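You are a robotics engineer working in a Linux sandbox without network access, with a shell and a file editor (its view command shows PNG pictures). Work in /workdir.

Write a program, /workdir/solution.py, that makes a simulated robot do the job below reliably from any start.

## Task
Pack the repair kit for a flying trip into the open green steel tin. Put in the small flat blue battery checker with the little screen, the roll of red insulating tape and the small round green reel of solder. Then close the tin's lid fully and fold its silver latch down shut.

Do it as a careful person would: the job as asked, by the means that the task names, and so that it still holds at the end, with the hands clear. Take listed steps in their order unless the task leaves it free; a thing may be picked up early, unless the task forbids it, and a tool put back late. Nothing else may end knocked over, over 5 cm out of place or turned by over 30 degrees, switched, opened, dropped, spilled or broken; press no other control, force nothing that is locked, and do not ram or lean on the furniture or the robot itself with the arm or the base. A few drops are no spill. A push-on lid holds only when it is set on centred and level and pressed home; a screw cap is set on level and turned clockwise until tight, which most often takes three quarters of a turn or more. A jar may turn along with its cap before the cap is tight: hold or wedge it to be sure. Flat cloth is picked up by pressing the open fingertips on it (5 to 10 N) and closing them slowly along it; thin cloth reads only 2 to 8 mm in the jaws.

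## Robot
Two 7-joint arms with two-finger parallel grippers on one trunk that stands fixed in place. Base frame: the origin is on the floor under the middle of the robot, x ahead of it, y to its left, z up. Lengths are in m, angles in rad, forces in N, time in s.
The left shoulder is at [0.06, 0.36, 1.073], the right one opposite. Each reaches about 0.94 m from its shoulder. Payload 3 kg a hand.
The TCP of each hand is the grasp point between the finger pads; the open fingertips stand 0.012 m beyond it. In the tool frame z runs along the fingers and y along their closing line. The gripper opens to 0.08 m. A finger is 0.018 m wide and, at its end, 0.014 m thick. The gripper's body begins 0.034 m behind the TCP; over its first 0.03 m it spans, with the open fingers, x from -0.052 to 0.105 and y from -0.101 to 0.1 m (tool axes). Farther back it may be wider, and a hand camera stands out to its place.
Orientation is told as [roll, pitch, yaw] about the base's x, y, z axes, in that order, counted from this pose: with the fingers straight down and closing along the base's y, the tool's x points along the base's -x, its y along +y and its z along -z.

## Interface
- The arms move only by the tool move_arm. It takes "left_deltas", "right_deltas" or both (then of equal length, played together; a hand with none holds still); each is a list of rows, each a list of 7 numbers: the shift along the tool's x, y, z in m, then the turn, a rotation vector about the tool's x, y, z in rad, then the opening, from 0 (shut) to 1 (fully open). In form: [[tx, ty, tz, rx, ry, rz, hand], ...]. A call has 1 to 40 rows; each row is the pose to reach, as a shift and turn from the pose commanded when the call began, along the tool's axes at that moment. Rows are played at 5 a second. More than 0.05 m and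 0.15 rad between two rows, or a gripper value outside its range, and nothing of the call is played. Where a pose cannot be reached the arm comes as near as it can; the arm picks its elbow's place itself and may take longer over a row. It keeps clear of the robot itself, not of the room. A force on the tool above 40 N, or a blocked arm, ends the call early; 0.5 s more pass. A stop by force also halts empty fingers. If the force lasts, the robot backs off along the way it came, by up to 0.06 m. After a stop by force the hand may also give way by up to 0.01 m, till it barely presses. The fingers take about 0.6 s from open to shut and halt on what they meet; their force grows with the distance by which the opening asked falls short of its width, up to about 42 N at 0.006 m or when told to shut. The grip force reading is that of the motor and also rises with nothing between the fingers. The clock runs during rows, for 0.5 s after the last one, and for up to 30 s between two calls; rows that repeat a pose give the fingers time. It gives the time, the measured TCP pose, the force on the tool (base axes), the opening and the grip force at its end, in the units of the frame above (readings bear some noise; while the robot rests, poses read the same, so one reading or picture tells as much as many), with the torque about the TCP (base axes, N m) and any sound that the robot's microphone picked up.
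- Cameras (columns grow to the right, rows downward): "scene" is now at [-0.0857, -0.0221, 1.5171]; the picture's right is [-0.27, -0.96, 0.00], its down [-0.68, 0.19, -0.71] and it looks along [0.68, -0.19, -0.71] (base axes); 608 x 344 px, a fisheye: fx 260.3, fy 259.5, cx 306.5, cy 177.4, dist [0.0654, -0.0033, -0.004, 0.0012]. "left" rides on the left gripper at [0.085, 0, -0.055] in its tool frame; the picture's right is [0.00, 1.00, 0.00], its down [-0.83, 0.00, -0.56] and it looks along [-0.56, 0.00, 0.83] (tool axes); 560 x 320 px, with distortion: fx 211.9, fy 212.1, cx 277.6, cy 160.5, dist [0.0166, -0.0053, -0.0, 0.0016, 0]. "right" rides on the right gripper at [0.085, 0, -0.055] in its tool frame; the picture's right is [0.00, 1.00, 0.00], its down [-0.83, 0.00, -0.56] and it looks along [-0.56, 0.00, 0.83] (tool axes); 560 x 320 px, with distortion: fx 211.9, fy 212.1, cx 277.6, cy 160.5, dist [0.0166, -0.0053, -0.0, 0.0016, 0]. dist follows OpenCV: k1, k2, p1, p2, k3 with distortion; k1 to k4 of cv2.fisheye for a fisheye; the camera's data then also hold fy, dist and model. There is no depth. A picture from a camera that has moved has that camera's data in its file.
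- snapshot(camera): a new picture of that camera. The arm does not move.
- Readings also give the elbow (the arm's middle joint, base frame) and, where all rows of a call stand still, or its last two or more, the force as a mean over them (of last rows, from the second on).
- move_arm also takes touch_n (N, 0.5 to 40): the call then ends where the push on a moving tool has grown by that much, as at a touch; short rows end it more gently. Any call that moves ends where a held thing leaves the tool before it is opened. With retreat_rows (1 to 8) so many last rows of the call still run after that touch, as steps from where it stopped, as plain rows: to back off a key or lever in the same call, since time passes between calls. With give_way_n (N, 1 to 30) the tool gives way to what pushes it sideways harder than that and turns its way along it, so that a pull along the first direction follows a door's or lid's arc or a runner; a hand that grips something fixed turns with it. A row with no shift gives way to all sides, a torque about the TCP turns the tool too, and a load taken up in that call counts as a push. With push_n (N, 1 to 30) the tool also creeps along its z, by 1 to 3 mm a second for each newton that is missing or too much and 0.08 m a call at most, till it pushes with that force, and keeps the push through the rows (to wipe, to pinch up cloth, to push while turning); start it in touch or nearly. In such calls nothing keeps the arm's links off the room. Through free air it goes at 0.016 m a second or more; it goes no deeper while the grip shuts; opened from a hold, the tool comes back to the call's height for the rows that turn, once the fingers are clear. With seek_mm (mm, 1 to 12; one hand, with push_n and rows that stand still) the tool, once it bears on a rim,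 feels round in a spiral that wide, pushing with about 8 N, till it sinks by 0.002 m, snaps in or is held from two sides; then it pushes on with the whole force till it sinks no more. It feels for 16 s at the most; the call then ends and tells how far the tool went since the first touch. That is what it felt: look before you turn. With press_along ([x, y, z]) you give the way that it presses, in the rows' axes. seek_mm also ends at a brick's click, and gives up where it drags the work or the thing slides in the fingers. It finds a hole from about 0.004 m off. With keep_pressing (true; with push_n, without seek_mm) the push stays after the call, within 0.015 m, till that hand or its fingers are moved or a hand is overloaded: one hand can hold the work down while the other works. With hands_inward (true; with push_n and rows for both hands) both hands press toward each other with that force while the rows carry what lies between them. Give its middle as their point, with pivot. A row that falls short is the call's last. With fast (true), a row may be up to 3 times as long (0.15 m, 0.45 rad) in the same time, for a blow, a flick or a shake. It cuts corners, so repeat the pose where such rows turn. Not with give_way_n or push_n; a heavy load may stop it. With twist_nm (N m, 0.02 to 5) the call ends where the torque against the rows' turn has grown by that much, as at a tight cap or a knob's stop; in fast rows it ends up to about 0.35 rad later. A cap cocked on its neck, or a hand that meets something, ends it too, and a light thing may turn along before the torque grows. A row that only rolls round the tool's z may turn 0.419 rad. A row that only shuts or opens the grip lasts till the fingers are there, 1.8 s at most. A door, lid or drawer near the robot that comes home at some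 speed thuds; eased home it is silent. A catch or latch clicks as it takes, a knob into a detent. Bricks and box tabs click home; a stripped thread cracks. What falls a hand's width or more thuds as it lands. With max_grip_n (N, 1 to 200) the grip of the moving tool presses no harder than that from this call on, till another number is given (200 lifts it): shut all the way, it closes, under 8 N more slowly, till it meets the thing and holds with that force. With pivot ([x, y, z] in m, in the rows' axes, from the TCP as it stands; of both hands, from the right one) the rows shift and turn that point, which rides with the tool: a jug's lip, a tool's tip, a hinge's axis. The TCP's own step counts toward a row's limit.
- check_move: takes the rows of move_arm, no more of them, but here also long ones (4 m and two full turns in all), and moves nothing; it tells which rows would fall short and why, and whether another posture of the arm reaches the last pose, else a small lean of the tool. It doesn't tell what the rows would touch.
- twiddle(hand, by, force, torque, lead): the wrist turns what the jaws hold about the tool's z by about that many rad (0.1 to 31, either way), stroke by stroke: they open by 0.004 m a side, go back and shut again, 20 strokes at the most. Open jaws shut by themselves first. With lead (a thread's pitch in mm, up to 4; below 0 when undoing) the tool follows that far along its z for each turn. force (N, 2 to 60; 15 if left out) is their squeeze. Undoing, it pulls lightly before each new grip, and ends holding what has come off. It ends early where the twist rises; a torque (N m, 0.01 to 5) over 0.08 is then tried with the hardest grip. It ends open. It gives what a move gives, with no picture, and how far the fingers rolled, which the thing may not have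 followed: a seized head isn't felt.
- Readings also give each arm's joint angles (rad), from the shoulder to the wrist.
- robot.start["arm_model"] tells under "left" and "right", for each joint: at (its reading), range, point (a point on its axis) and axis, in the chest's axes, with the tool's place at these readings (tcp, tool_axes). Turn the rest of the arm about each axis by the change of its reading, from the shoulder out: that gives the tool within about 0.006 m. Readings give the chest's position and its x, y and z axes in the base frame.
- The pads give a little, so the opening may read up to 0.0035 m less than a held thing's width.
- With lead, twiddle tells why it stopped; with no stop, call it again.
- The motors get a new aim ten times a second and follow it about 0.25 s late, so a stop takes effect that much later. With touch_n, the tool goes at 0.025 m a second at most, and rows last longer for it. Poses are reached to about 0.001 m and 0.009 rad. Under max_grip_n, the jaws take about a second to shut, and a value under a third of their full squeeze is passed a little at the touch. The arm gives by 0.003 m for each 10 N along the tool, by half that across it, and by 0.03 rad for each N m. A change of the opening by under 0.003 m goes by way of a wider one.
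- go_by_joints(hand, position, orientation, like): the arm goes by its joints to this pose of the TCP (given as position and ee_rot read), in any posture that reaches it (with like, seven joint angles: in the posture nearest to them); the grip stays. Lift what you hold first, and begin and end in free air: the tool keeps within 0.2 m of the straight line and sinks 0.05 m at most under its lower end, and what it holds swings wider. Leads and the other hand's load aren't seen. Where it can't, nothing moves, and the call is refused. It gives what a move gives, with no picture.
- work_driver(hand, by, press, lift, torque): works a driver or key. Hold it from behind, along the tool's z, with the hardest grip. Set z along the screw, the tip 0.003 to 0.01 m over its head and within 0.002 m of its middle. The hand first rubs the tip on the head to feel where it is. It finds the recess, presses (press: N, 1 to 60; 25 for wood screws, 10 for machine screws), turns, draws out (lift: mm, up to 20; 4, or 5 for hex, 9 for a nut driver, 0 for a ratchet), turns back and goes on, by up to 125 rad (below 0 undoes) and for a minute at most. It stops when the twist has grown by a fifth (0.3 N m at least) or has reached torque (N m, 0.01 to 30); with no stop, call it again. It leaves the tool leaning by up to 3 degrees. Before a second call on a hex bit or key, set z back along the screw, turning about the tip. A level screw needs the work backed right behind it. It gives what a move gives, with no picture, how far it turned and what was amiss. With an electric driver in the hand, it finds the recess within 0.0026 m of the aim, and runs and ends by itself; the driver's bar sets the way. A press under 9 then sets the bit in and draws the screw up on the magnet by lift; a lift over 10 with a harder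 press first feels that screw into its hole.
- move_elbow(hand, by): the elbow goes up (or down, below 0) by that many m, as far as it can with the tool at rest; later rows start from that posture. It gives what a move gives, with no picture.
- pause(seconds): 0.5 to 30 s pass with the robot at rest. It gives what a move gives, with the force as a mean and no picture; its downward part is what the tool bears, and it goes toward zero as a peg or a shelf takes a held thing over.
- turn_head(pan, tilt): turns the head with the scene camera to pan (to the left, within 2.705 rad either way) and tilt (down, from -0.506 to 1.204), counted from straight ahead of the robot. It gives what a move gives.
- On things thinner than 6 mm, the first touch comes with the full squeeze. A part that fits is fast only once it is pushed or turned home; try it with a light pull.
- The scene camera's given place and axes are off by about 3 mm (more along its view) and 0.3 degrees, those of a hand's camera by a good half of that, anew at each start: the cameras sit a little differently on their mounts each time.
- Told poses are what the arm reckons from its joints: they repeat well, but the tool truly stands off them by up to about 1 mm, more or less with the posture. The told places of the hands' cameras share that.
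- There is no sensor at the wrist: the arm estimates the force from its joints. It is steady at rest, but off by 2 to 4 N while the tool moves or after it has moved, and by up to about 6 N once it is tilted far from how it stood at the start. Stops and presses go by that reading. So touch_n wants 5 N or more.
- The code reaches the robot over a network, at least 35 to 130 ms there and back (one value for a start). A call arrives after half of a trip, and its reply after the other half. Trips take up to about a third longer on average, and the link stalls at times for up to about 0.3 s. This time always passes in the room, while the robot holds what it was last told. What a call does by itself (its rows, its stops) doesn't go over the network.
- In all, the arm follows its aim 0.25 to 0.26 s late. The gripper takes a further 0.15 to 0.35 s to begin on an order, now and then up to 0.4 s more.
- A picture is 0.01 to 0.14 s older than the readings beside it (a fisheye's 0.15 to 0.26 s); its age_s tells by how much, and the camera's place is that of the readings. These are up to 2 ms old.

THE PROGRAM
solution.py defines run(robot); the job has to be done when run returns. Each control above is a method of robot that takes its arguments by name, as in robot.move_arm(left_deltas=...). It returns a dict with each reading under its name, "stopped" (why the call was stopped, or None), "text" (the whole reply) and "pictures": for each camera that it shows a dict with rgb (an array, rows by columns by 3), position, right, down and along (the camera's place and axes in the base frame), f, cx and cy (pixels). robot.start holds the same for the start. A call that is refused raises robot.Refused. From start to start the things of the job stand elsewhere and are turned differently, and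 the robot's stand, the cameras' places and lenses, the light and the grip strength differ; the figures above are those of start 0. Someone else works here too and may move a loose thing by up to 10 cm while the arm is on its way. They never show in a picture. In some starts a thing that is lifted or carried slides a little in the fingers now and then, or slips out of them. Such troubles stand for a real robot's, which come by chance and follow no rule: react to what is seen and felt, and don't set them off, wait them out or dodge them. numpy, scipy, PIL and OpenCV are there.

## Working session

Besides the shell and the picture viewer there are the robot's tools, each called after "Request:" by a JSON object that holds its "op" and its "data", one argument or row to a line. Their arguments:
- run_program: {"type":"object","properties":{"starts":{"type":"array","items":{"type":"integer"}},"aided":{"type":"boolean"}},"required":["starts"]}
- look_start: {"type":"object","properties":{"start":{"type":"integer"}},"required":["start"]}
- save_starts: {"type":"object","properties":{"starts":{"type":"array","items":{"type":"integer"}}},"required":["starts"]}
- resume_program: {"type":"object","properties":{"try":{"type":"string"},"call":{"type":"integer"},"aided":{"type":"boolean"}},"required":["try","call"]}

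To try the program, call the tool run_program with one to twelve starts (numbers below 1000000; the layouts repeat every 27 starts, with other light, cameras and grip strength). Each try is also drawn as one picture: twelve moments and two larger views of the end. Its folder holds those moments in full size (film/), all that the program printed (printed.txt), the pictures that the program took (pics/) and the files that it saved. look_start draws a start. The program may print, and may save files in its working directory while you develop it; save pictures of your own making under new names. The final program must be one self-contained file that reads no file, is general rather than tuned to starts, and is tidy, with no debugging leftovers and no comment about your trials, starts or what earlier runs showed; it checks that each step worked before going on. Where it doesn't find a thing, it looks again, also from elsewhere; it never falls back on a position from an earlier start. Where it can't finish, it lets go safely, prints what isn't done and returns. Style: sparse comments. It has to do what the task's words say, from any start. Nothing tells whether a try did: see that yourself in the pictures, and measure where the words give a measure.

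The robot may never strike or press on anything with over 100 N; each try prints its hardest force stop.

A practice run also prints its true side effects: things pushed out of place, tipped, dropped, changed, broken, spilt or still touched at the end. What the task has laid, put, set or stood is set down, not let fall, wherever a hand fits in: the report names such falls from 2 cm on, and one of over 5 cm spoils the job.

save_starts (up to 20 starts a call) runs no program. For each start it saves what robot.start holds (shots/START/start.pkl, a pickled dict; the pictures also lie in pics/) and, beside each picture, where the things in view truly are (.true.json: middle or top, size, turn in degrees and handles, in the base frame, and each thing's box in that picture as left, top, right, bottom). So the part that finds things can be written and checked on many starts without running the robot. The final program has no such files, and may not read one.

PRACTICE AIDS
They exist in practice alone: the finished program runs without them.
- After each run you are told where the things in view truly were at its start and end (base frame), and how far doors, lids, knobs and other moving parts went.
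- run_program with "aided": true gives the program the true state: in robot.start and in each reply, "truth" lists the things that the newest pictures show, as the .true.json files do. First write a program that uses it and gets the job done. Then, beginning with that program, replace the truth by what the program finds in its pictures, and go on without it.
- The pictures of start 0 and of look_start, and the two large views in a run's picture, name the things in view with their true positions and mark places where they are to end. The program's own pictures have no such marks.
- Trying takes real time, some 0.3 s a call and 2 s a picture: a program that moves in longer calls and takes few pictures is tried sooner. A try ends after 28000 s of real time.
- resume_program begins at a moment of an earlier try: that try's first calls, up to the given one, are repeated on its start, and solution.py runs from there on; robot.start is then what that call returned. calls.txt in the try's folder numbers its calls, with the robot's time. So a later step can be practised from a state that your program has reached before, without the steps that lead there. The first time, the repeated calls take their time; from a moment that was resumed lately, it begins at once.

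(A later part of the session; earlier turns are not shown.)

```bash
cd /workdir && cat dev/mk.sh && wc -l src/*.py
```

```text
#!/bin/bash
# mk.sh dev|final
cd /workdir
if [ "$1" = final ]; then cat src/*.py > solution.py; else cat src/*.py dev/hook.py > solution.py; fi
python3 -c "import ast;ast.parse(open('solution.py').read())" && ! grep -n "while " solution.py | grep -v '"""\|#' ; wc -l solution.py
  102 src/a_head.py
  203 src/b_arm.py
  477 src/c_plan.py
  436 src/d_see.py
   92 src/e_body.py
  471 src/f_job.py
 1781 total
```

```bash
cd /workdir && cat src/a_head.py src/b_arm.py
```

```text
"""Pack the battery checker, the tape and the solder into the tin, close its lid and fold the latch."""
import itertools

import cv2
import numpy as np
from scipy import ndimage
from scipy.sparse.csgraph import dijkstra
from scipy.spatial.transform import Rotation

HANDS = ("left", "right")
CAMERAS = ("scene",) + HANDS
EX, EY, EZ = np.eye(3)
DOWN = np.diag([-1.0, 1.0, -1.0])
rad = np.radians

# Tin frame: origin under its middle, x along the hinge, +y towards the hinge, z up.
TIN_X, TIN_Y, TIN_H, WALL, TIN_FLOOR = 0.110, 0.065, 0.135, 0.002, 0.004
HINGE = np.array([0.0, 0.066, 0.137])
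LID_OPEN, LATCH_OPEN = rad(98), rad(100)
LATCH_HINGE, LATCH_WIDTH = 0.132, 0.032
BENCH_HEIGHT = 0.9

# Width across the jaws, length, height.
SIZES = {"checker": (0.062, 0.088, 0.027), "tape": (0.062, 0.062, 0.019), "reel": (0.048, 0.048, 0.022)}


class Trouble(Exception):
    """A step did not go as planned."""


class Stuck(Trouble):
    """There is no way to do a step as things stand."""


def unit(v):
    v = np.asarray(v, float)
    return v / np.linalg.norm(v, axis=-1, keepdims=True)


def wrap(a):
    return (a + np.pi) % (2 * np.pi) - np.pi


def ramp(v, low, high):
    return np.clip((v - low) / (high - low), 0, 1)


def turn(axis, angle):
    """Rotation matrices about the x, y or z axis (0, 1, 2)."""
    angle = np.asarray(angle, float)
    i, j = (axis + 1) % 3, (axis + 2) % 3
    R = np.zeros(angle.shape + (3, 3))
    R[..., axis, axis] = 1
    R[..., i, i] = R[..., j, j] = np.cos(angle)
    R[..., j, i] = np.sin(angle)
    R[..., i, j] = -R[..., j, i]
    return R


def apply(R, v):
    return (R @ np.asarray(v, float)[..., None])[..., 0]


def transposed(R):
    return np.swapaxes(R, -1, -2)


def rotvec(R):
    return Rotation.from_matrix(R.reshape(-1, 3, 3)).as_rotvec().reshape(R.shape[:-1])


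def axes_of(pose):
    """Tool axes of poses given as x, y, z, roll, pitch, yaw; pitch lifts the hand's camera."""
    pose = np.asarray(pose, float)
    return turn(2, pose[..., 5]) @ turn(1, pose[..., 4]) @ turn(0, pose[..., 3]) @ DOWN


def pose_of(p, R):
    return np.concatenate([p, Rotation.from_matrix(R @ DOWN).as_euler("xyz")], -1)


def shifted(pose, by):
    out = np.array(pose, float)
    out[..., :3] += by
    return out


def backed(pose, by):
    return shifted(pose, -by * axes_of(pose)[..., 2])


def between(keys, counts):
    """Straight runs through key poses (second last axis), with so many steps for each run."""
    runs = [keys[..., :1, :]]
    for i, n in enumerate(counts):
        a, b = keys[..., i:i + 1, :], keys[..., i + 1:i + 2, :]
        runs.append(a + (b - a) * np.arange(1, n + 1)[:, None] / n)
    return np.concatenate(runs, -2)


def grid(*axes):
    return np.stack(np.meshgrid(*axes, indexing="ij"), -1).reshape(-1, len(axes)).astype(float)


# ---------------------------------------------------------------- arm model

def hand_spheres():
    body = [(x, y, z, 0.014) for x, y, z in grid((-0.017, 0.017), np.linspace(-0.087, 0.087, 9), (-0.048, -0.095))]
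    body += [(0, y, -0.068, 0.03) for y in np.linspace(-0.07, 0.07, 5)]
    body += [(0, y, -0.125, 0.028) for y in (-0.07, 0.07)]
    block = [(-0.039, y, z, 0.014) for y, z in grid((-0.008, 0.008), (-0.058, -0.073))]
    stalk = [(x, 0, -0.1055 + 0.4 * x, 0.0052) for x in np.arange(0.032, 0.08, 0.004)]
    camera = [(0.094, 0, -0.067, 0.022)]
    wrist = [(x, y, -0.123, 0.015) for x, y in ((0.03, 0), (-0.03, 0), (0.02, 0.022), (0.02, -0.022),
                                                 (-0.02, 0.022), (-0.02, -0.022))]
    wrist += [(0, 0, z, 0.045) for z in (-0.15, -0.18, -0.21, -0.245)]
    return np.array(body + block + stalk + camera + wrist)


HAND_SPHERES = hand_spheres()
FINGER_SPHERES = np.array([(0, 0.007, 0.003, 0.009), (0, 0.011, -0.010, 0.010), (0, 0.015, -0.025, 0.012)])
# Along the forearm from the wrist's middle, towards the robot's middle, radius.
FOREARM_SPHERES = np.array([(0, 0, 0.05), (0, 0.045, 0.052), (0, 0.085, 0.052), (-0.06, 0.088, 0.036),
                            (-0.10, 0.08, 0.034), (-0.14, 0.068, 0.036), (-0.18, 0.04, 0.046),
                            (-0.22, 0.01, 0.056), (-0.27, 0, 0.057), (-0.32, 0, 0.058)])


def tool_spheres(p, R, width):
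    """Centres and radii of spheres that cover the gripper at these poses."""
    fingers = FINGER_SPHERES + [0, width / 2, 0, 0]
    local = np.vstack([fingers, fingers * [1, -1, 1, 1], HAND_SPHERES])
    return p[..., None, :] + local[:, :3] @ transposed(R), local[:, 3]


class Arm:
    """Kinematics of one arm; every method takes whole batches of postures."""
    UPPER, FORE, HAND = np.array([0.0825, 0, 0.316]), np.array([-0.0825, 0, 0.384]), np.array([-0.088, 0, 0.207])

    def __init__(self, side, start):
        model = start["arm_model"][side]
        self.side = side
        self.shoulder = np.array(start["chest position"]) + model["point"][0]
        self.inward = -np.sign(self.shoulder[1])
        self.sign = np.where(np.arange(7) % 2 == 0, np.sign(model["axis"][0][2]), 1.0)
        self.low, self.high = np.array(model["range"]).T

    def frames(self, q):
        q = q * self.sign
        F = [turn(2, q[..., 0])]
        for i in range(1, 7):
            F.append(F[-1] @ turn(2 - i % 2, q[..., i]))
        elbow = self.shoulder + F[2] @ self.UPPER
        wrist = elbow + F[3] @ self.FORE
        return F, elbow, wrist, wrist + F[5] @ self.HAND

    def pose(self, q):
        F, _, _, p = self.frames(q)
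        return p, F[6]

    def slack(self, q):
        """Distance to the nearest joint limit or to the stretched arm."""
        limits = np.minimum(q - self.low, self.high - q).min(-1)
        return np.minimum(limits, q[..., 3] - 0.55)

    def swivel(self, q):
        """Angle of the elbow from its highest place."""
        F, _, wrist, _ = self.frames(q)
        level = unit(np.cross(EZ, wrist - self.shoulder))
        return np.arccos(np.clip((F[3][..., 1] * level).sum(-1), -1, 1))

    def postures(self, poses, step=0.08):
        """Joint angles that reach the poses, and the index of the pose for each."""
        p, R = poses[:, :3], axes_of(poses)
        rolls = np.arange(self.low[6] + 0.1, self.high[6] - 0.09, step) * self.sign[6]
        index, q7 = np.repeat(np.arange(len(p)), len(rolls)), np.tile(rolls, len(p))
        R6 = R[index] @ turn(2, -q7)
        reach = apply(transposed(R6), p[index] - R6 @ self.HAND - self.shoulder)
        a, b = np.linalg.norm(self.UPPER), np.linalg.norm(self.FORE)
        bend = ((reach ** 2).sum(-1) - a * a - b * b) / (2 * a * b)
        q4 = np.arccos(np.clip(bend, -1, 1)) + np.arccos(self.UPPER @ self.FORE / (a * b))
        seen = turn(1, -q4) @ self.UPPER + self.FORE
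        side = -reach[:, 1] / seen[:, 0]
        ok = (np.abs(bend) < 1) & (np.abs(side) < 1)
        index, q7, q4, R6, reach, seen, side = (v[ok] for v in (index, q7, q4, R6, reach, seen, side))
        found = []
        for q5, flip in itertools.product((np.arcsin(side), wrap(np.pi - np.arcsin(side))), (1, -1)):
            q6 = wrap(np.arctan2(seen[:, 0] * np.cos(q5), seen[:, 2]) - np.arctan2(reach[:, 0], reach[:, 2]))
            R3 = R6 @ turn(1, -q6) @ turn(2, -q5) @ turn(1, -q4)
            q1 = np.arctan2(flip * R3[:, 1, 2], flip * R3[:, 0, 2])
            q2 = flip * np.arccos(np.clip(R3[:, 2, 2], -1, 1))
            q3 = np.arctan2(flip * R3[:, 2, 1], -flip * R3[:, 2, 0])
            found.append(np.stack([q1, q2, q3, q4, q5, q6, q7], -1) * self.sign)
        q, index = np.concatenate(found), np.tile(index, 4)
        ok = (self.slack(q) > 0.1) & (np.abs(q[:, 0]) < 2.0) & (self.swivel(q) < rad(100))
        return q[ok], index[ok]

    def follow(self, q, poses, margin=0.06):
        """The postures that the robot's least-motion control takes along poses, and whether it gets through."""
        q, P, R = np.array(q, float), poses[..., :3], axes_of(poses)
        path, ok = [], np.ones(len(q), bool)
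        for t in range(P.shape[1]):
            before = q
            for _ in range(3):
                F, elbow, wrist, p = self.frames(q)
                axes = np.stack([F[i][..., 2 - i % 2] for i in range(7)], 1) * self.sign[:, None]
                points = np.stack([np.broadcast_to(self.shoulder, p.shape)] * 3 + [elbow, wrist, wrist, p], 1)
                J = np.concatenate([np.cross(axes, p[:, None] - points), axes], -1)
                D = R[:, t] @ transposed(F[6])
                miss = np.concatenate([P[:, t] - p, (D - transposed(D))[:, (2, 0, 1), (1, 2, 0)] / 2], -1)
                step = apply(J, np.linalg.solve(transposed(J) @ J + 1e-5 * np.eye(6), miss[..., None])[..., 0])
                q = q + np.clip(step, -0.5, 0.5)
            ok &= (np.abs(miss).max(-1) < 0.003) & (np.abs(q - before).max(-1) < 0.8)
            ok &= (self.slack(q) > margin) & (q[:, 3] > 0.53 + 3 * margin)
            path.append(q)
        return np.stack(path, 1), ok

    def link_spheres(self, q):
        F, elbow, wrist, _ = self.frames(q)
        along, across = F[4][..., None, :, 2], F[4][..., None, :, 1] * self.inward
        fore = wrist[..., None, :] + FOREARM_SPHERES[:, :1] * along + FOREARM_SPHERES[:, 1:2] * across
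        hinge = F[3][..., 1]
        rest = np.stack([wrist - 0.044 * F[5][..., 0], elbow - 0.06 * hinge, elbow + 0.06 * hinge,
                         self.shoulder + 0.2 * F[2][..., 2], self.shoulder + 0.1 * F[2][..., 2]], -2)
        return np.concatenate([fore, rest], -2), np.r_[FOREARM_SPHERES[:, 2], 0.05, 0.065, 0.065, 0.06, 0.06]

    def spheres(self, q, width):
        parts = tool_spheres(*self.pose(q), width), self.link_spheres(q)
        return np.concatenate([c for c, _ in parts], -2), np.concatenate([r for _, r in parts])


# ---------------------------------------------------------------- the tin

def box_distance(P, middle, half):
    d = np.abs(P - np.float32(middle)) - np.float32(half)
    outside = np.maximum(d, 0)
    return np.sqrt((outside * outside).sum(-1)) + np.minimum(d.max(-1), 0)


class Tin:
    """Place of the tin, with the angles of its lid and latch."""

    def __init__(self, x, y, z, yaw, lid=LID_OPEN, latch=LATCH_OPEN):
        self.origin, self.yaw, self.lid, self.latch = np.array([x, y, z]), yaw, lid, latch
        self.axes = turn(2, yaw)

    def place(self):
        return np.r_[self.origin, self.yaw, self.lid]

    def hinged(self, lid, latch):
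        return Tin(*self.origin, self.yaw, lid, latch)

    def world(self, P):
        return self.origin + np.asarray(P, float) @ self.axes.T

    def local(self, P):
        return (P - self.origin) @ self.axes

    def lid_frame(self):
        """Origin and axes in the tin's frame: -y runs from the hinge to the free edge, z out of the top."""
        return HINGE, turn(0, -self.lid)

    def latch_frame(self):
        """Origin and axes in the tin's frame: -y runs to the latch's tip, z out of its face."""
        origin, axes = self.lid_frame()
        return origin + axes @ [0, -LATCH_HINGE, 0.001], turn(0, np.pi / 2 - self.lid - self.latch)

    def on_lid(self, P):
        origin, axes = self.lid_frame()
        return self.world(origin + np.asarray(P, float) @ axes.T)

    def on_latch(self, P):
        origin, axes = self.latch_frame()
        return self.world(origin + np.asarray(P, float) @ axes.T)

    def hides(self, eye, P):
        """Whether a wall or the lid stands between the eye and the points."""
        eye, P = self.local(eye), self.local(P)
        origin, axes = self.lid_frame()
        box, lid = ((0, 0, TIN_H / 2), (TIN_X, TIN_Y, TIN_H / 2)), ((0, -0.066, 0), (TIN_X, 0.07, 1))
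        plates = [(eye, P, k, side * box[1][k], *box) for k in (0, 1) for side in (-1, 1)]
        plates.append(((eye - origin) @ axes, (P - origin) @ axes, 2, 0, *lid))
        hidden = False
        for a, b, k, level, middle, half in plates:
            t = ((level - a[..., k]) / (b[..., k] - a[..., k] + 1e-12))[..., None]
            within = np.abs(a + t * (b - a) - middle) < np.add(half, 0.003)
            hidden = hidden | (within & (t > 0) & (t < 1)).all(-1)
        return hidden

    def beside(self, P):
        return (np.abs(self.local(P)[..., :2]) > (TIN_X, TIN_Y)).any(-1)

    def distance(self, P, with_latch=True):
        """Signed distance of points from the walls, the lid, its handle and the latch."""
        P = self.local(P).astype(np.float32)
        outline = box_distance(P[..., :2], 0, (TIN_X - WALL / 2, TIN_Y - WALL / 2))
        d = np.hypot(outline, np.maximum(P[..., 2] - TIN_H + WALL / 2, 0)) - WALL / 2
        origin, axes = self.lid_frame()
        L = (P - np.float32(origin)) @ np.float32(axes)
        d = np.minimum(d, box_distance(L, (0, -0.066, 0.001), (0.111, 0.067, 0.002)))
        d = np.minimum(d, box_distance(L, (0, -0.1, 0.016), (0.048, 0.004, 0.015)))
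        if with_latch:
            origin, axes = self.latch_frame()
            L = (P - np.float32(origin)) @ np.float32(axes)
            d = np.minimum(d, box_distance(L, (0, -0.027, 0.007), (0.016, 0.028, 0.007)))
        return d
```

```bash
cd /workdir && cat src/c_plan.py
```

```text
# ---------------------------------------------------------------- planning

TIGHT = 0.0035
TRUNK = np.array([(-0.12, 0, z, 0.1) for z in (1.0, 1.2, 1.4, 1.55)])
CAMERA_AT, CAMERA_AIM = np.array([0.085, 0, -0.055]), unit([-0.45, 0, 0.89])
GRASP_HEIGHT = {"checker": 0.018, "tape": 0.016, "reel": 0.02}
APPROACH, DEEPEST, HIGHEST_FALL = 0.1, 0.052, 0.044
JOINT_WEIGHTS = np.array([1, 1.5, 1, 1.2, 0.6, 0.6, 0.3])


def opening_for(name):
    return min(0.08, SIZES[name][0] + 0.022)


def thing_spheres(name, place):
    """Centres of spheres of 0.01 m radius round the outline of a thing that lies at place (x, y, z, yaw)."""
    width, length, height = SIZES[name]
    if name == "checker":
        flat = grid((0.01 - width / 2, width / 2 - 0.01), np.linspace(0.01 - length / 2, length / 2 - 0.01, 5))
    else:
        flat = (width / 2 - 0.01) * turn(2, np.arange(8) * np.pi / 4)[:, :2, 0]
    return place[:3] + np.c_[flat, np.full(len(flat), 0.01)] @ turn(2, place[3]).T


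class Space:
    """What one arm has to keep clear of: the bench, the tin, loose things and the rest of the robot."""

    def __init__(self, arm, tin, things, others, shunned=()):
        self.arm, self.tin, self.things, self.shunned = arm, tin, things, shunned
        centres, radii = others
        self.others = np.vstack([np.c_[centres, radii][radii > 0.02], TRUNK])

    def _gap(self, centres, radii, tin, with_latch):
        index = np.arange(len(radii))
        finger, link = index < 2 * len(FINGER_SPHERES), index >= 2 * len(FINGER_SPHERES) + len(HAND_SPHERES)
        tin = tin or self.tin
        # The camera's stalk may come down onto the rim.
        gap = tin.distance(centres, with_latch) + np.select([radii < 0.006, link], [TIGHT, -0.007], 0)
        gap = np.minimum(gap, centres[..., 2] - tin.origin[2] - np.select([finger, link], [-0.003, 0.07], 0.012))
        for name, place in self.things.items():
            half = np.array(SIZES[name]) / 2
            gap = np.minimum(gap, box_distance((centres - place[:3]) @ turn(2, place[3]), half * EZ, half))
        return (gap - radii).min(-1)

    def tool_gap(self, poses, width, tin=None, with_latch=True):
        return self._gap(*tool_spheres(poses[..., :3], axes_of(poses), width), tin, with_latch)

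    def gap(self, q, width, tin=None, with_latch=True, load=None):
        centres, radii = self.arm.spheres(q, width)
        big = radii > 0.02
        own, other = centres[..., big, :], self.others[:, :3]
        squares = (own ** 2).sum(-1)[..., None] + (other ** 2).sum(-1) - 2 * own @ other.T
        robot = (np.sqrt(np.maximum(squares, 0)) - self.others[:, 3]).min(-1) - radii[big]
        gap = np.minimum(self._gap(centres, radii, tin, with_latch), robot.min(-1) - 0.02)
        if load is not None:
            p, R = self.arm.pose(q)
            gap = np.minimum(gap, self.tin.distance(p[..., None, :] + load @ transposed(R)).min(-1) - 0.01)
        return gap

    def postures(self, poses, width, need, tin=None, with_latch=True):
        """Clear postures for the poses: joint angles, pose index and awkwardness."""
        usable = np.flatnonzero(self.tool_gap(poses, width, tin, with_latch) > need)
        q, index = self.arm.postures(poses[usable])
        # One posture for each pose and band of elbow places is enough.
        side = np.sign(q[:, 4]) * np.round(self.arm.swivel(q) / rad(15))
        awkward = self.awkwardness(q)
        order = np.argsort(awkward)
        keep = order[np.unique((index * 64 + side)[order], return_index=True)[1]]
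        gap = self.gap(q[keep], width, tin, with_latch)
        keep = keep[gap > need]
        return q[keep], usable[index[keep]], awkward[keep]

    def awkwardness(self, q):
        cost = 0.5 * self.arm.swivel(q) ** 2 + 2 * np.maximum(0.35 - self.arm.slack(q), 0) + 0.1 * np.abs(q[..., 2])
        for failed in self.shunned:
            (p, R), (at, axes) = self.arm.pose(q), self.arm.pose(failed)
            cost = cost + 1.5 * ramp((R * axes).sum((-1, -2)), 2.6, 3) * (np.linalg.norm(p - at, axis=-1) < 0.16)
        return cost

    def sees(self, eyes, target, radius=0.025):
        rim = target + radius * np.array([EX, -EX, EY, -EY])
        return ~self.tin.hides(eyes[:, None], rim).any(-1)

    def passable(self, q, keys, width, need, load=None):
        keys = np.c_[np.array(keys)[:, :5], np.unwrap(np.array(keys)[:, 5])]
        path, ok = self.arm.follow(q[None], between(keys, [4] * (len(keys) - 1))[None], 0.02)
        return bool(ok[0] and (self.gap(path[0, 1:], width, load=load) > need).all())

    def route(self, start, goal, width, load=None, bench=None):
        """The cost and the postures of a way through free air, over the bench where that can be; or None."""
        arm, floor, rng = self.arm, self.tin.origin[2], np.random.default_rng(0)
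        ends, roomy = np.array([start, goal]), 0.035 if load is None else 0.022
        end_gaps, end_places = np.minimum(self.gap(ends, width, load=load), roomy), arm.pose(ends)[0]
        reach, lowest = np.hypot(*end_places[:, :2].T).max() + 0.06, min(end_places[:, 2].min(), floor + 0.16) - 0.01

        def clear(q, spare=0.0):
            away = np.abs(q[:, None] - ends).max(-1)
            need = np.minimum((end_gaps - 0.003 + 0.03 * away).min(-1), roomy) + spare
            p, R = arm.pose(q)
            tame = (np.hypot(p[:, 0], p[:, 1]) < reach) & (p[:, 2] > lowest) & (R[:, 2, 2] < -0.35)
            return tame & (self.gap(q, width, load=load) > need)

        def joined(a, b):
            return clear(np.linspace(a, b, int(np.abs(b - a).max() / 0.03) + 3)[1:-1]).all()

        def cost(a, b):
            p = arm.pose(np.linspace(a, b, 5))[0]
            dear = 1 + 2 * np.maximum(p[..., 2] - floor - 0.2, 0) + (6 * bench.off_bench(p) if bench else 0)
            length = np.linalg.norm(np.diff(p, axis=0), axis=-1).sum(0)
            return 0.08 + length * dear.mean(0) + 0.1 * np.linalg.norm((b - a) * JOINT_WEIGHTS, axis=-1)

        if joined(start, goal) and not (bench and bench.off_bench(arm.pose(np.linspace(*ends, 5))[0]).any()):
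            return cost(start, goal), [goal]
        share = np.clip(rng.uniform(-0.3, 1.3, (700, 1)), 0, 1)
        q = start + share * (goal - start) + rng.normal(size=(700, 7)) * rng.uniform(0, 0.35, (700, 1))
        poses = pose_of(*arm.pose(q))
        poses[:, :3] = end_places[0] + share * (end_places[1] - end_places[0]) + rng.uniform(0, 0.28, (700, 1)) * EZ
        poses[:, :2] += rng.normal(size=(700, 2)) * rng.uniform(0, 0.15, (700, 1))
        poses[:, 3:5] *= rng.uniform(0.3, 1, (700, 1))
        q = arm.follow(q, poses[:, None])[0][:, 0]
        q = q[arm.slack(q) > 0.08]
        nodes = np.vstack([ends, q[clear(q, 0.003)][:300]])
        apart = np.linalg.norm((nodes[:, None] - nodes) * JOINT_WEIGHTS, axis=-1)
        near = (apart.argsort(1).argsort(1) < 12) | (rng.uniform(size=apart.shape) < 0.01)
        near[:2] = True
        i, j = np.nonzero(np.triu(near | near.T, 1))
        fine = clear((nodes[i] + nodes[j]) / 2)
        graph = np.zeros(apart.shape)
        graph[i[fine], j[fine]] = cost(nodes[i[fine]], nodes[j[fine]])
        proven = set()
        for _ in range(150):
            total, before = dijkstra(graph, directed=False, indices=1, return_predecessors=True)
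            if not np.isfinite(total[0]):
                break
            chain = [0]
            while chain[-1] != 1:
                chain.append(before[chain[-1]])
            for edge in {tuple(sorted(pair)) for pair in zip(chain, chain[1:])} - proven:
                if not joined(*nodes[list(edge)]):
                    graph[edge] = 0
                    break
                proven.add(edge)
            else:
                return total[0], list(nodes[chain[1:]])
        return None


class Plan:
    def __init__(self, **fields):
        self.__dict__.update(fields)


def in_batches(cost, size=150, most=2400):
    """Indices of the cheapest options first; later batches also sample the dearer ones."""
    order = np.argsort(cost)
    order = spread(order[np.isfinite(cost[order])], size, most - size)
    return (order[i:i + size] for i in range(0, len(order), size))


def grasp_poses(name, place):
    """Poses that take a thing between the pads, and their costs."""
    pitches = rad([-20, -10, 0, 10, 20, 30, 38])
    if name == "checker":
        side, skew, shift, pitch = grid((-1, 1), rad([-12, 0, 12]), (-0.03, -0.022, -0.008, 0, 0.012, 0.025), pitches).T
        yaw = place[3] + side * np.pi / 2 + skew
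        cost = 4 * np.abs(skew) + 25 * np.abs(shift)
    else:
        yaw, shift, pitch = grid(rad(np.arange(0, 360, 15)), [0], pitches).T
        cost = skew = 0 * shift
    at = place[:3] - shift[:, None] * turn(2, yaw - skew)[:, :, 0] + GRASP_HEIGHT[name] * EZ
    return np.c_[at, 0 * yaw, pitch, yaw], cost + 1.2 * np.abs(pitch)


def tin_target(tin, name, pile):
    """Poses that let a thing go deep in the tin; the hand fits only with its camera outside the front wall."""
    rest = pile[2] - tin.origin[2] + GRASP_HEIGHT[name]
    heights = max(rest + 0.003, DEEPEST) + np.array([0, 0.004, 0.008, 0.012, 0.016, 0.021, 0.027])
    options = grid(rad([-8, -4, 0, 4, 8]), rad(np.arange(-24, 10, 3)), (0.04, 0.046, 0.052, 0.058), heights, (0, 1))
    roll, pitch, wall, z, slant = options[options[:, 1] < 1 - 1.1 * options[:, 4]].T
    poses = np.c_[0 * z, 0 * z, z, roll, pitch, np.full(len(z), np.pi / 2 + tin.yaw)]
    R, depth = tin.axes.T @ axes_of(poses), TIN_H - z
    x = R[:, 0, 2] * (0.034 + np.maximum(depth, 0.034)) / 2
    y = -TIN_Y + (wall - depth * R[:, 2, 0]) / -R[:, 1, 0]
    poses[:, :3] = tin.world(np.c_[x, y, z])
    ways_out = np.c_[0 * z, slant * np.tan(pitch), 1 + 0 * z] @ tin.axes.T
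    cost = np.abs(pitch) + 4 * np.abs(roll) + (5 if pile[2] - tin.origin[2] < 0.01 else 30) * np.abs(y - tin.local(pile)[1])
    return Plan(poses=poses, ways_out=ways_out, cost=cost, rest=pile[2], rim=tin.origin[2] + TIN_H, tilt_cost=0.7)


def bench_target(bench, name, place):
    """Poses that set a thing down at a place on the bench."""
    poses, cost = grasp_poses(name, place)
    keep = (np.linalg.norm(poses[:, :2] - place[:2], axis=-1) < 0.001) & (np.abs(poses[:, 4]) < rad(35))
    if name == "checker":
        keep &= np.abs(np.cos(poses[:, 5] - place[3])) < 0.01
    poses = shifted(poses[keep], 0.002 * EZ)
    cost = cost[keep] + bench.crowding(poses, opening_for(name))
    return Plan(poses=poses, ways_out=np.tile(EZ, (len(poses), 1)), cost=cost, rest=place[2], rim=place[2] + TIN_H,
                tilt_cost=30.0)


def risen(poses, ways, z):
    return shifted(poses, ways * (z - poses[:, 2])[:, None])


def spread(order, head, tail):
    """The first few of a ranking and a thinning sample of the rest."""
    if len(order) <= head + tail:
        return order
    return order[np.unique(np.r_[np.arange(head), np.geomspace(head, len(order) - 1, tail).astype(int)])]


def plan_entries(space, name, target):
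    """The target's poses that this arm can go down to, each with a posture."""
    arm, width = space.arm, opening_for(name)
    above = risen(target.poses, target.ways_out, target.rim + 0.045)
    reachable = np.unique(arm.postures(above, 0.15)[1])
    q, index, awkward = space.postures(target.poses[reachable], width, TIGHT)
    index = reachable[index]
    cost = target.cost[index] + awkward
    keep = spread(np.argsort(cost + 80 * target.poses[index, 2]), 300, 500)
    path, ok = arm.follow(q[keep], between(np.stack([target.poses, above], 1)[index[keep]], [4]))
    keep = spread(keep[ok & (space.gap(path, width) > TIGHT).all(-1)], 30, 120)
    return Plan(q=q[keep], poses=target.poses[index[keep]], ways_out=target.ways_out[index[keep]], cost=cost[keep],
                rest=target.rest, rim=target.rim, tilt_cost=target.tilt_cost)


def plan_grasps(space, bench, name, place):
    """The grasps that this arm can take while its camera sees the thing, with the postures that hover before them."""
    width = opening_for(name)
    poses, cost = grasp_poses(name, place)
    hovers = backed(poses, APPROACH)
    fine = space.tool_gap(hovers, width) > 0.008
    fine &= space.sees(hovers[:, :3] + axes_of(hovers) @ CAMERA_AT, place[:3] + 0.02 * EZ)
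    poses, cost = poses[fine], cost[fine] + bench.crowding(poses[fine], width)
    q, index, awkward = space.postures(poses, width, TIGHT + 0.002)
    keep = spread(np.argsort(cost[index] + awkward), 150, 350)
    poses, cost = poses[index[keep]], cost[index[keep]] + awkward[keep]
    path, ok = space.arm.follow(q[keep], between(np.stack([poses, backed(poses, APPROACH)], 1), [3]))
    ok &= (space.gap(path, width) > [TIGHT, TIGHT, TIGHT, 0.008]).all(-1)
    return poses[ok], path[ok, -1], cost[ok]


def plan_carry(space, bench, name, place, entries):
    """The cheapest way for this arm to take a thing to one of the entries, or None."""
    arm, tin, width = space.arm, space.tin, opening_for(name)
    grasps, hovers, grasp_cost = plan_grasps(space, bench, name, place) if len(entries.q) else ([], [], [])
    if not len(grasps):
        return None
    # The closing jaws turn the thing square to them.
    load = np.array([thing_spheres(name, np.r_[place[:3], yaw + np.pi / 2]) for yaw in grasps[:, 5]])
    load = (load - grasps[:, None, :3]) @ axes_of(grasps)
    load[..., 1] -= load[..., 1].mean(-1, keepdims=True)
    r, g = grid(np.arange(len(entries.q)), np.arange(len(grasps))).astype(int).T
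    held = entries.poses[r, None, :3] + load[g] @ transposed(axes_of(entries.poses))[r]
    drop, fall = held[..., 2].min(-1) - 0.01 - entries.rest, held[..., 2].mean(-1) - 0.01 - entries.rest
    cost = entries.cost[r] + grasp_cost[g] + entries.tilt_cost * np.abs(grasps[g, 4] - entries.poses[r, 4])
    cost += 30 * fall + 150 * np.maximum(fall - 0.031, 0) + 25 * drop
    fine = np.flatnonzero((drop > 0) & (fall < HIGHEST_FALL))
    room = tin.distance(held[fine]).min(-1) - 0.01
    cost[fine] += 100 * np.maximum(0.014 - room, 0)
    fine = fine[room > TIGHT]
    rank = cost[fine] + 0.4 * np.linalg.norm((hovers[g[fine]] - entries.q[r[fine]]) * JOINT_WEIGHTS, axis=-1)
    fine = spread(fine[np.argsort(rank)], 100, 300)
    r, g, drop, fall, cost = (v[fine] for v in (r, g, drop, fall, cost))

    goals = entries.poses[r]
    above = risen(goals, entries.ways_out[r], entries.rim + goals[:, 2] - drop - entries.rest + 0.03)
    path, ok = arm.follow(entries.q[r], between(np.stack([goals, above], 1), [5]))
    ok &= (space.gap(path, width, load=load[g, None]) > np.r_[[TIGHT] * 5, 0.007]).all(-1)
    best, tried = None, []
    for k in np.flatnonzero(ok):
        ends = np.array([hovers[g[k]], path[k, -1]])
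        if any(np.abs((ends - other) * JOINT_WEIGHTS).max() < 0.3 for other in tried):
            continue
        tried.append(ends)
        way = space.route(*ends, width, load[g[k]], bench)
        if way:
            best = cheapest([best, Plan(side=arm.side, cost=cost[k] + 1.5 * way[0], start=ends[0], grasp=grasps[g[k]],
                                        load=load[g[k]], way=way[1], above=above[k], goal=goals[k], fall=fall[k],
                                        drop=drop[k], spot=None)])
        if len(tried) >= (3 if best else 8):
            break
    return best


def cheapest(plans):
    return min(filter(None, plans), key=lambda plan: plan.cost, default=None)


def reach_cost(space, poses, width):
    """For each pose, how awkward it is to reach; without end where it cannot be done."""
    _, index, awkward = space.postures(poses.reshape(-1, 6), width, TIGHT)
    cost = np.full(poses.size // 6, np.inf)
    np.minimum.at(cost, index, awkward)
    return cost.reshape(poses.shape[:-1])


def plan_relay(spaces, bench, name, place, entries, limit):
    """A carry to a bare spot from which the thing goes into the tin for less than the limit, or None."""
    tin, things, width = spaces[0].tin, spaces[0].things, opening_for(name)
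    spots = tin.origin + grid(*[np.arange(-0.45, 0.46, 0.025)] * 2, [0])
    room = np.minimum(bench.free(spots, things), tin.distance(spots + 0.02 * EZ) - 0.01)
    spots, room = spots[room > 0.052], room[room > 0.052]
    poses = np.zeros((len(spots), 24, 6))
    poses[..., :3], poses[..., 4:] = spots[:, None] + 0.02 * EZ, grid(rad([-20, 0, 20]), np.arange(8) * np.pi / 4)
    reach = [np.sort(reach_cost(space, poses, width) + np.abs(poses[..., 4]))[:, :2].mean(-1) for space in spaces]
    firsts = [i for i, space in enumerate(spaces) if len(plan_grasps(space, bench, name, place)[0])]
    seconds = [j for j in (0, 1) if len(entries[j].q)]
    remote = 2 * np.linalg.norm(spots - tin.world([0, -0.15, 0]), axis=-1) + 10 * np.maximum(0.08 - room, 0)
    turns = (0, 1, -1, 2) if name == "checker" else (0,)
    options = [(reach[i][k] + reach[j][k] + entries[j].cost.min() + remote[k] + 0.15 * abs(n), i, j, k, n)
               for i in firsts for j in seconds for k in range(len(spots)) for n in turns]
    tried, best = [], None
    for cost, i, j, k, n in sorted(options):
        if not np.isfinite(cost) or len(tried) > (3 if best else 12):
            break
        if any((i, j, n) == other and np.linalg.norm(spots[k] - at) < 0.045 for other, at in tried):
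            continue
        tried.append(((i, j, n), spots[k]))
        spot = np.r_[spots[k], tin.yaw + n * np.pi / 4]
        onward = plan_carry(spaces[j], bench, name, spot, entries[j])
        if onward and onward.cost < limit:
            plan = plan_carry(spaces[i], bench, name, place, plan_entries(spaces[i], name, bench_target(bench, name, spot)))
            if plan:
                plan.spot, plan.cost = spot, onward.cost + 0.5 * plan.cost
                best = cheapest([best, plan])
    return best


def plan_stroke(space, bench, point, width, shifts, shift_cost):
    """A way to bring the fingertips down to a point and on by one of the shifts, or None."""
    angles = grid((0,) if width else rad([-12, 0, 12]), rad([-20, -10, 0, 15, 30]), rad(np.arange(0, 360, 15)))
    poses = np.c_[np.tile(point, (len(angles), 1)), angles]
    poses = shifted(backed(poses, 0.012), 0.009 * np.abs(np.sin(angles[:, 1:2])) * EZ)
    q, index, awkward = space.postures(poses, width, TIGHT + 0.002)
    a, b = grid(np.arange(len(q)), np.arange(len(shifts))).astype(int).T
    cost = (awkward + np.abs(poses[index, 3:5]) @ [3, 1.5] + bench.crowding(poses[index], width))[a] + shift_cost[b]
    for batch in in_batches(cost):
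        first = poses[index[a[batch]]]
        last = shifted(first, shifts[b[batch]])
        keys = np.stack([backed(first, 0.08), first, last, backed(last, 0.08)], 1)
        back, ok_back = space.arm.follow(q[a[batch]], between(keys[:, 1::-1], [3]))
        path, ok = space.arm.follow(q[a[batch]], between(keys[:, 1:], [4, 3]))
        ok &= ok_back & (space.gap(np.concatenate([back, path], 1), width) > TIGHT).all(-1)
        if ok.any():
            k = ok.argmax()
            return Plan(side=space.arm.side, cost=cost[batch[k]], keys=keys[k], start=back[k, -1], width=width)
    return None


def plan_drag(space, bench, name, place):
    """A stroke that draws a thing out of a tight place with the fingertips pressed on its top, or None."""
    tin = space.tin
    length, heading = grid((0.05, 0.08, 0.11), rad(np.arange(0, 360, 20))).T
    shifts = length[:, None] * turn(2, heading)[:, :, 0]
    track = place[:3] + shifts[:, None] * np.linspace(0, 1, 6)[:, None]
    room = np.minimum(bench.free(track, space.things), tin.distance(track + 0.01 * EZ))
    open_air = np.minimum(tin.distance(track[:, -1] + 0.05 * EZ), tin.distance(track[:, -1] + 0.25 * EZ))
    cost = 20 * np.maximum(0.15 - open_air, 0) + 30 * np.maximum(0.07 - room[:, -1], 0) + 3 * length
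    cost[room[:, 1:].min(-1) < min(room[0, 0] - 0.002, 0.045)] = np.inf
    top = place[:3] + turn(2, place[3]) @ ([0, -0.006, 0.02] if name == "checker" else [0, 0, SIZES[name][2]])
    return plan_stroke(space, bench, top, 0.036 * (name == "tape"), shifts, cost)


def plan_topple(space, bench, place, height):
    """A stroke that tips a thing which stands on edge over onto its face, or None."""
    plans = []
    for way in turn(2, place[3] + np.array([0, np.pi]))[:, :, 0]:
        lands = place[:3] + (0.015 + 0.6 * height) * way
        room = min(bench.free(lands, space.things), space.tin.distance(lands + 0.02 * EZ))
        cost = 40 * max(0.09 - room, 0) + 20 * bench.off_bench(lands)
        point = place[:3] - 0.042 * way + 0.7 * height * EZ
        plans.append(plan_stroke(space, bench, point, 0.0, way[None] * (0.03 + 0.4 * height), np.array([cost])))
    return cheapest(plans)


def plan_view(space, target, distances, q_now, steepness=1.0, avoid=()):
    """Postures, best first, from which the hand's camera sees a point."""
    pitch, yaw, far = grid(rad([-35, -20, -5, 10, 25]), rad(np.arange(0, 360, 20)), distances).T
    poses = np.c_[np.zeros((len(yaw), 4)), pitch, yaw]
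    R = axes_of(poses)
    eyes = target - far[:, None] * (R @ CAMERA_AIM)
    poses[:, :3] = eyes - R @ CAMERA_AT
    slant = np.arccos(-(R @ CAMERA_AIM)[:, 2])
    cost = steepness * slant + 3 * (far - min(distances))
    for eye in avoid:
        cost += 12 * np.maximum(0.2 - np.linalg.norm(eyes - eye, axis=-1), 0)
    fine = space.sees(eyes, target) & (poses[:, 2] > space.tin.origin[2] + 0.16)
    q, index, awkward = space.postures(poses[fine], 0.08, 0.03)
    cost = cost[fine][index] + awkward + 0.12 * np.abs(q - q_now).sum(-1)
    order = np.argsort(cost)
    return q[order], cost[order]


LATCH_GRIP = np.array([0, -0.033, 0.008])
LID_STEPS = np.linspace(0, 1, 11)


def lid_poses(tin, flip, roll, pitch_open, pitch_shut, steps=LID_STEPS):
    """Poses that pinch the latch by its edges while the lid swings shut; the latch swivels between the pads."""
    places = np.array([tin.hinged(tin.lid * (1 - s), tin.latch).on_latch(LATCH_GRIP) for s in steps])
    poses = np.zeros((len(flip), len(steps), 6))
    poses[..., :3] = places
    lean = pitch_open[:, None] + (pitch_shut - pitch_open)[:, None] * steps
    poses[..., 3] = roll[:, None]
    poses[..., 4] = lean * flip[:, None]
    poses[..., 5] = tin.yaw + flip[:, None] * np.pi / 2
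    return poses


def plan_lid(space):
    arm, tin = space.arm, space.tin
    options = grid((1, -1), rad([-14, -7, 0, 7, 14]), rad(np.arange(-60, 61, 15)), rad([-60, -45, -30, -15, 0, 15]))
    poses = lid_poses(tin, *options.T)
    shut = tin.hinged(0, tin.latch)
    fine = space.tool_gap(poses[:, -1], 0.056, shut, False) > 0.005
    options, poses = options[fine], poses[fine]
    q, index, awkward = space.postures(poses[:, 0], 0.07, 0.005, with_latch=False)
    _, roll, first, last = options[index].T
    # Turning the hand along with the lid lessens the slip between the pads.
    cost = awkward + 6 * np.abs(roll) + 0.4 * (last - first) + 0.6 * np.abs(last + 0.3) + 0.4 * np.abs(first)
    for batch in in_batches(cost):
        swing = poses[index[batch]]
        leave = shifted(swing[:, -1:], 0.04 * EZ)
        path, ok = arm.follow(q[batch], np.concatenate([swing, leave], 1))
        back, ok_back = arm.follow(q[batch], np.stack([backed(swing[:, 0], d) for d in (0.03, 0.06)], 1))
        ok &= ok_back
        batch, path, back = batch[ok], path[ok], back[ok]
        ok = (space.gap(back, 0.07, with_latch=False) > [0.005, 0.012]).all(-1)
        for t, s in enumerate(np.r_[LID_STEPS, 1]):
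            ok &= space.gap(path[:, t], 0.056, tin.hinged(tin.lid * (1 - s), tin.latch), False) > 0.005
        if ok.any():
            batch, path, back = batch[ok], path[ok], back[ok]
            total = cost[batch] + space.awkwardness(path).max(-1)
            k = total.argmin()
            return Plan(side=arm.side, cost=total[k], start=back[k, -1], grip=options[index[batch[k]]][:, None])
    return None


LATCH_FACE = -TIN_Y - 0.009
FOLD_STEPS = (3, 2, 2, 2)


def fold_poses(tin, roll, pitch, yaw, low):
    """Poses that take the shut fingertips down onto the latch and then press it against the front wall."""
    poses = np.zeros((len(yaw), 5, 6))
    poses[..., 3:] = np.c_[roll, pitch, yaw][:, None]
    tips = grid((-0.009, 0.009), (-0.012, 0.012), (0.012,)) @ transposed(axes_of(poses[:, 0]))
    lead = np.c_[tips[..., 0].mean(-1), tips[..., 1].max(-1), tips[..., 2].min(-1)]
    track = np.array([(0, -0.021, 0.08), (0, -0.021, 0.03), (0, -0.017, 0.005), (0, -0.01, 0), (0, 0, 0)])
    poses[..., :3] = tin.world(track + (np.c_[0 * low, 0 * low + LATCH_FACE, low] - lead)[:, None])
    poses[..., 5] += tin.yaw
    return poses


def plan_fold(space):
    arm, tin = space.arm, space.tin
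    yaws = rad([-130, -110, -90, -70, -50, 50, 70, 90, 110, 130])
    options = grid(rad([-20, -10, 0, 10, 20]), rad(np.arange(-40, 41, 10)), yaws, (0.097, 0.102, 0.107))
    keys = fold_poses(tin, *options.T)
    q, index, awkward = space.postures(keys[:, -1], 0.0, TIGHT, with_latch=False)
    lean = axes_of(keys[index, 0])[:, :, 2] @ tin.axes
    roll, _, yaw, low = options[index].T
    cost = awkward + 2 * np.abs(lean[:, 1] - 0.25) + 1.5 * np.abs(roll) + np.abs(np.cos(yaw)) + 60 * (low - 0.097)
    for batch in in_batches(cost):
        path, ok = arm.follow(q[batch], between(keys[index[batch], ::-1], FOLD_STEPS[::-1]))
        batch, path = batch[ok], path[ok]
        ok = (space.gap(path, 0.0, with_latch=False) > TIGHT).all(-1) & (space.gap(path[:, -1], 0.0) > 0.008)
        if ok.any():
            batch, path = batch[ok], path[ok]
            total = cost[batch] + space.awkwardness(path).max(-1)
            k = total.argmin()
            return Plan(side=arm.side, cost=total[k], start=path[k, -1], grip=options[index[batch[k]]][:, None])
    return None
```

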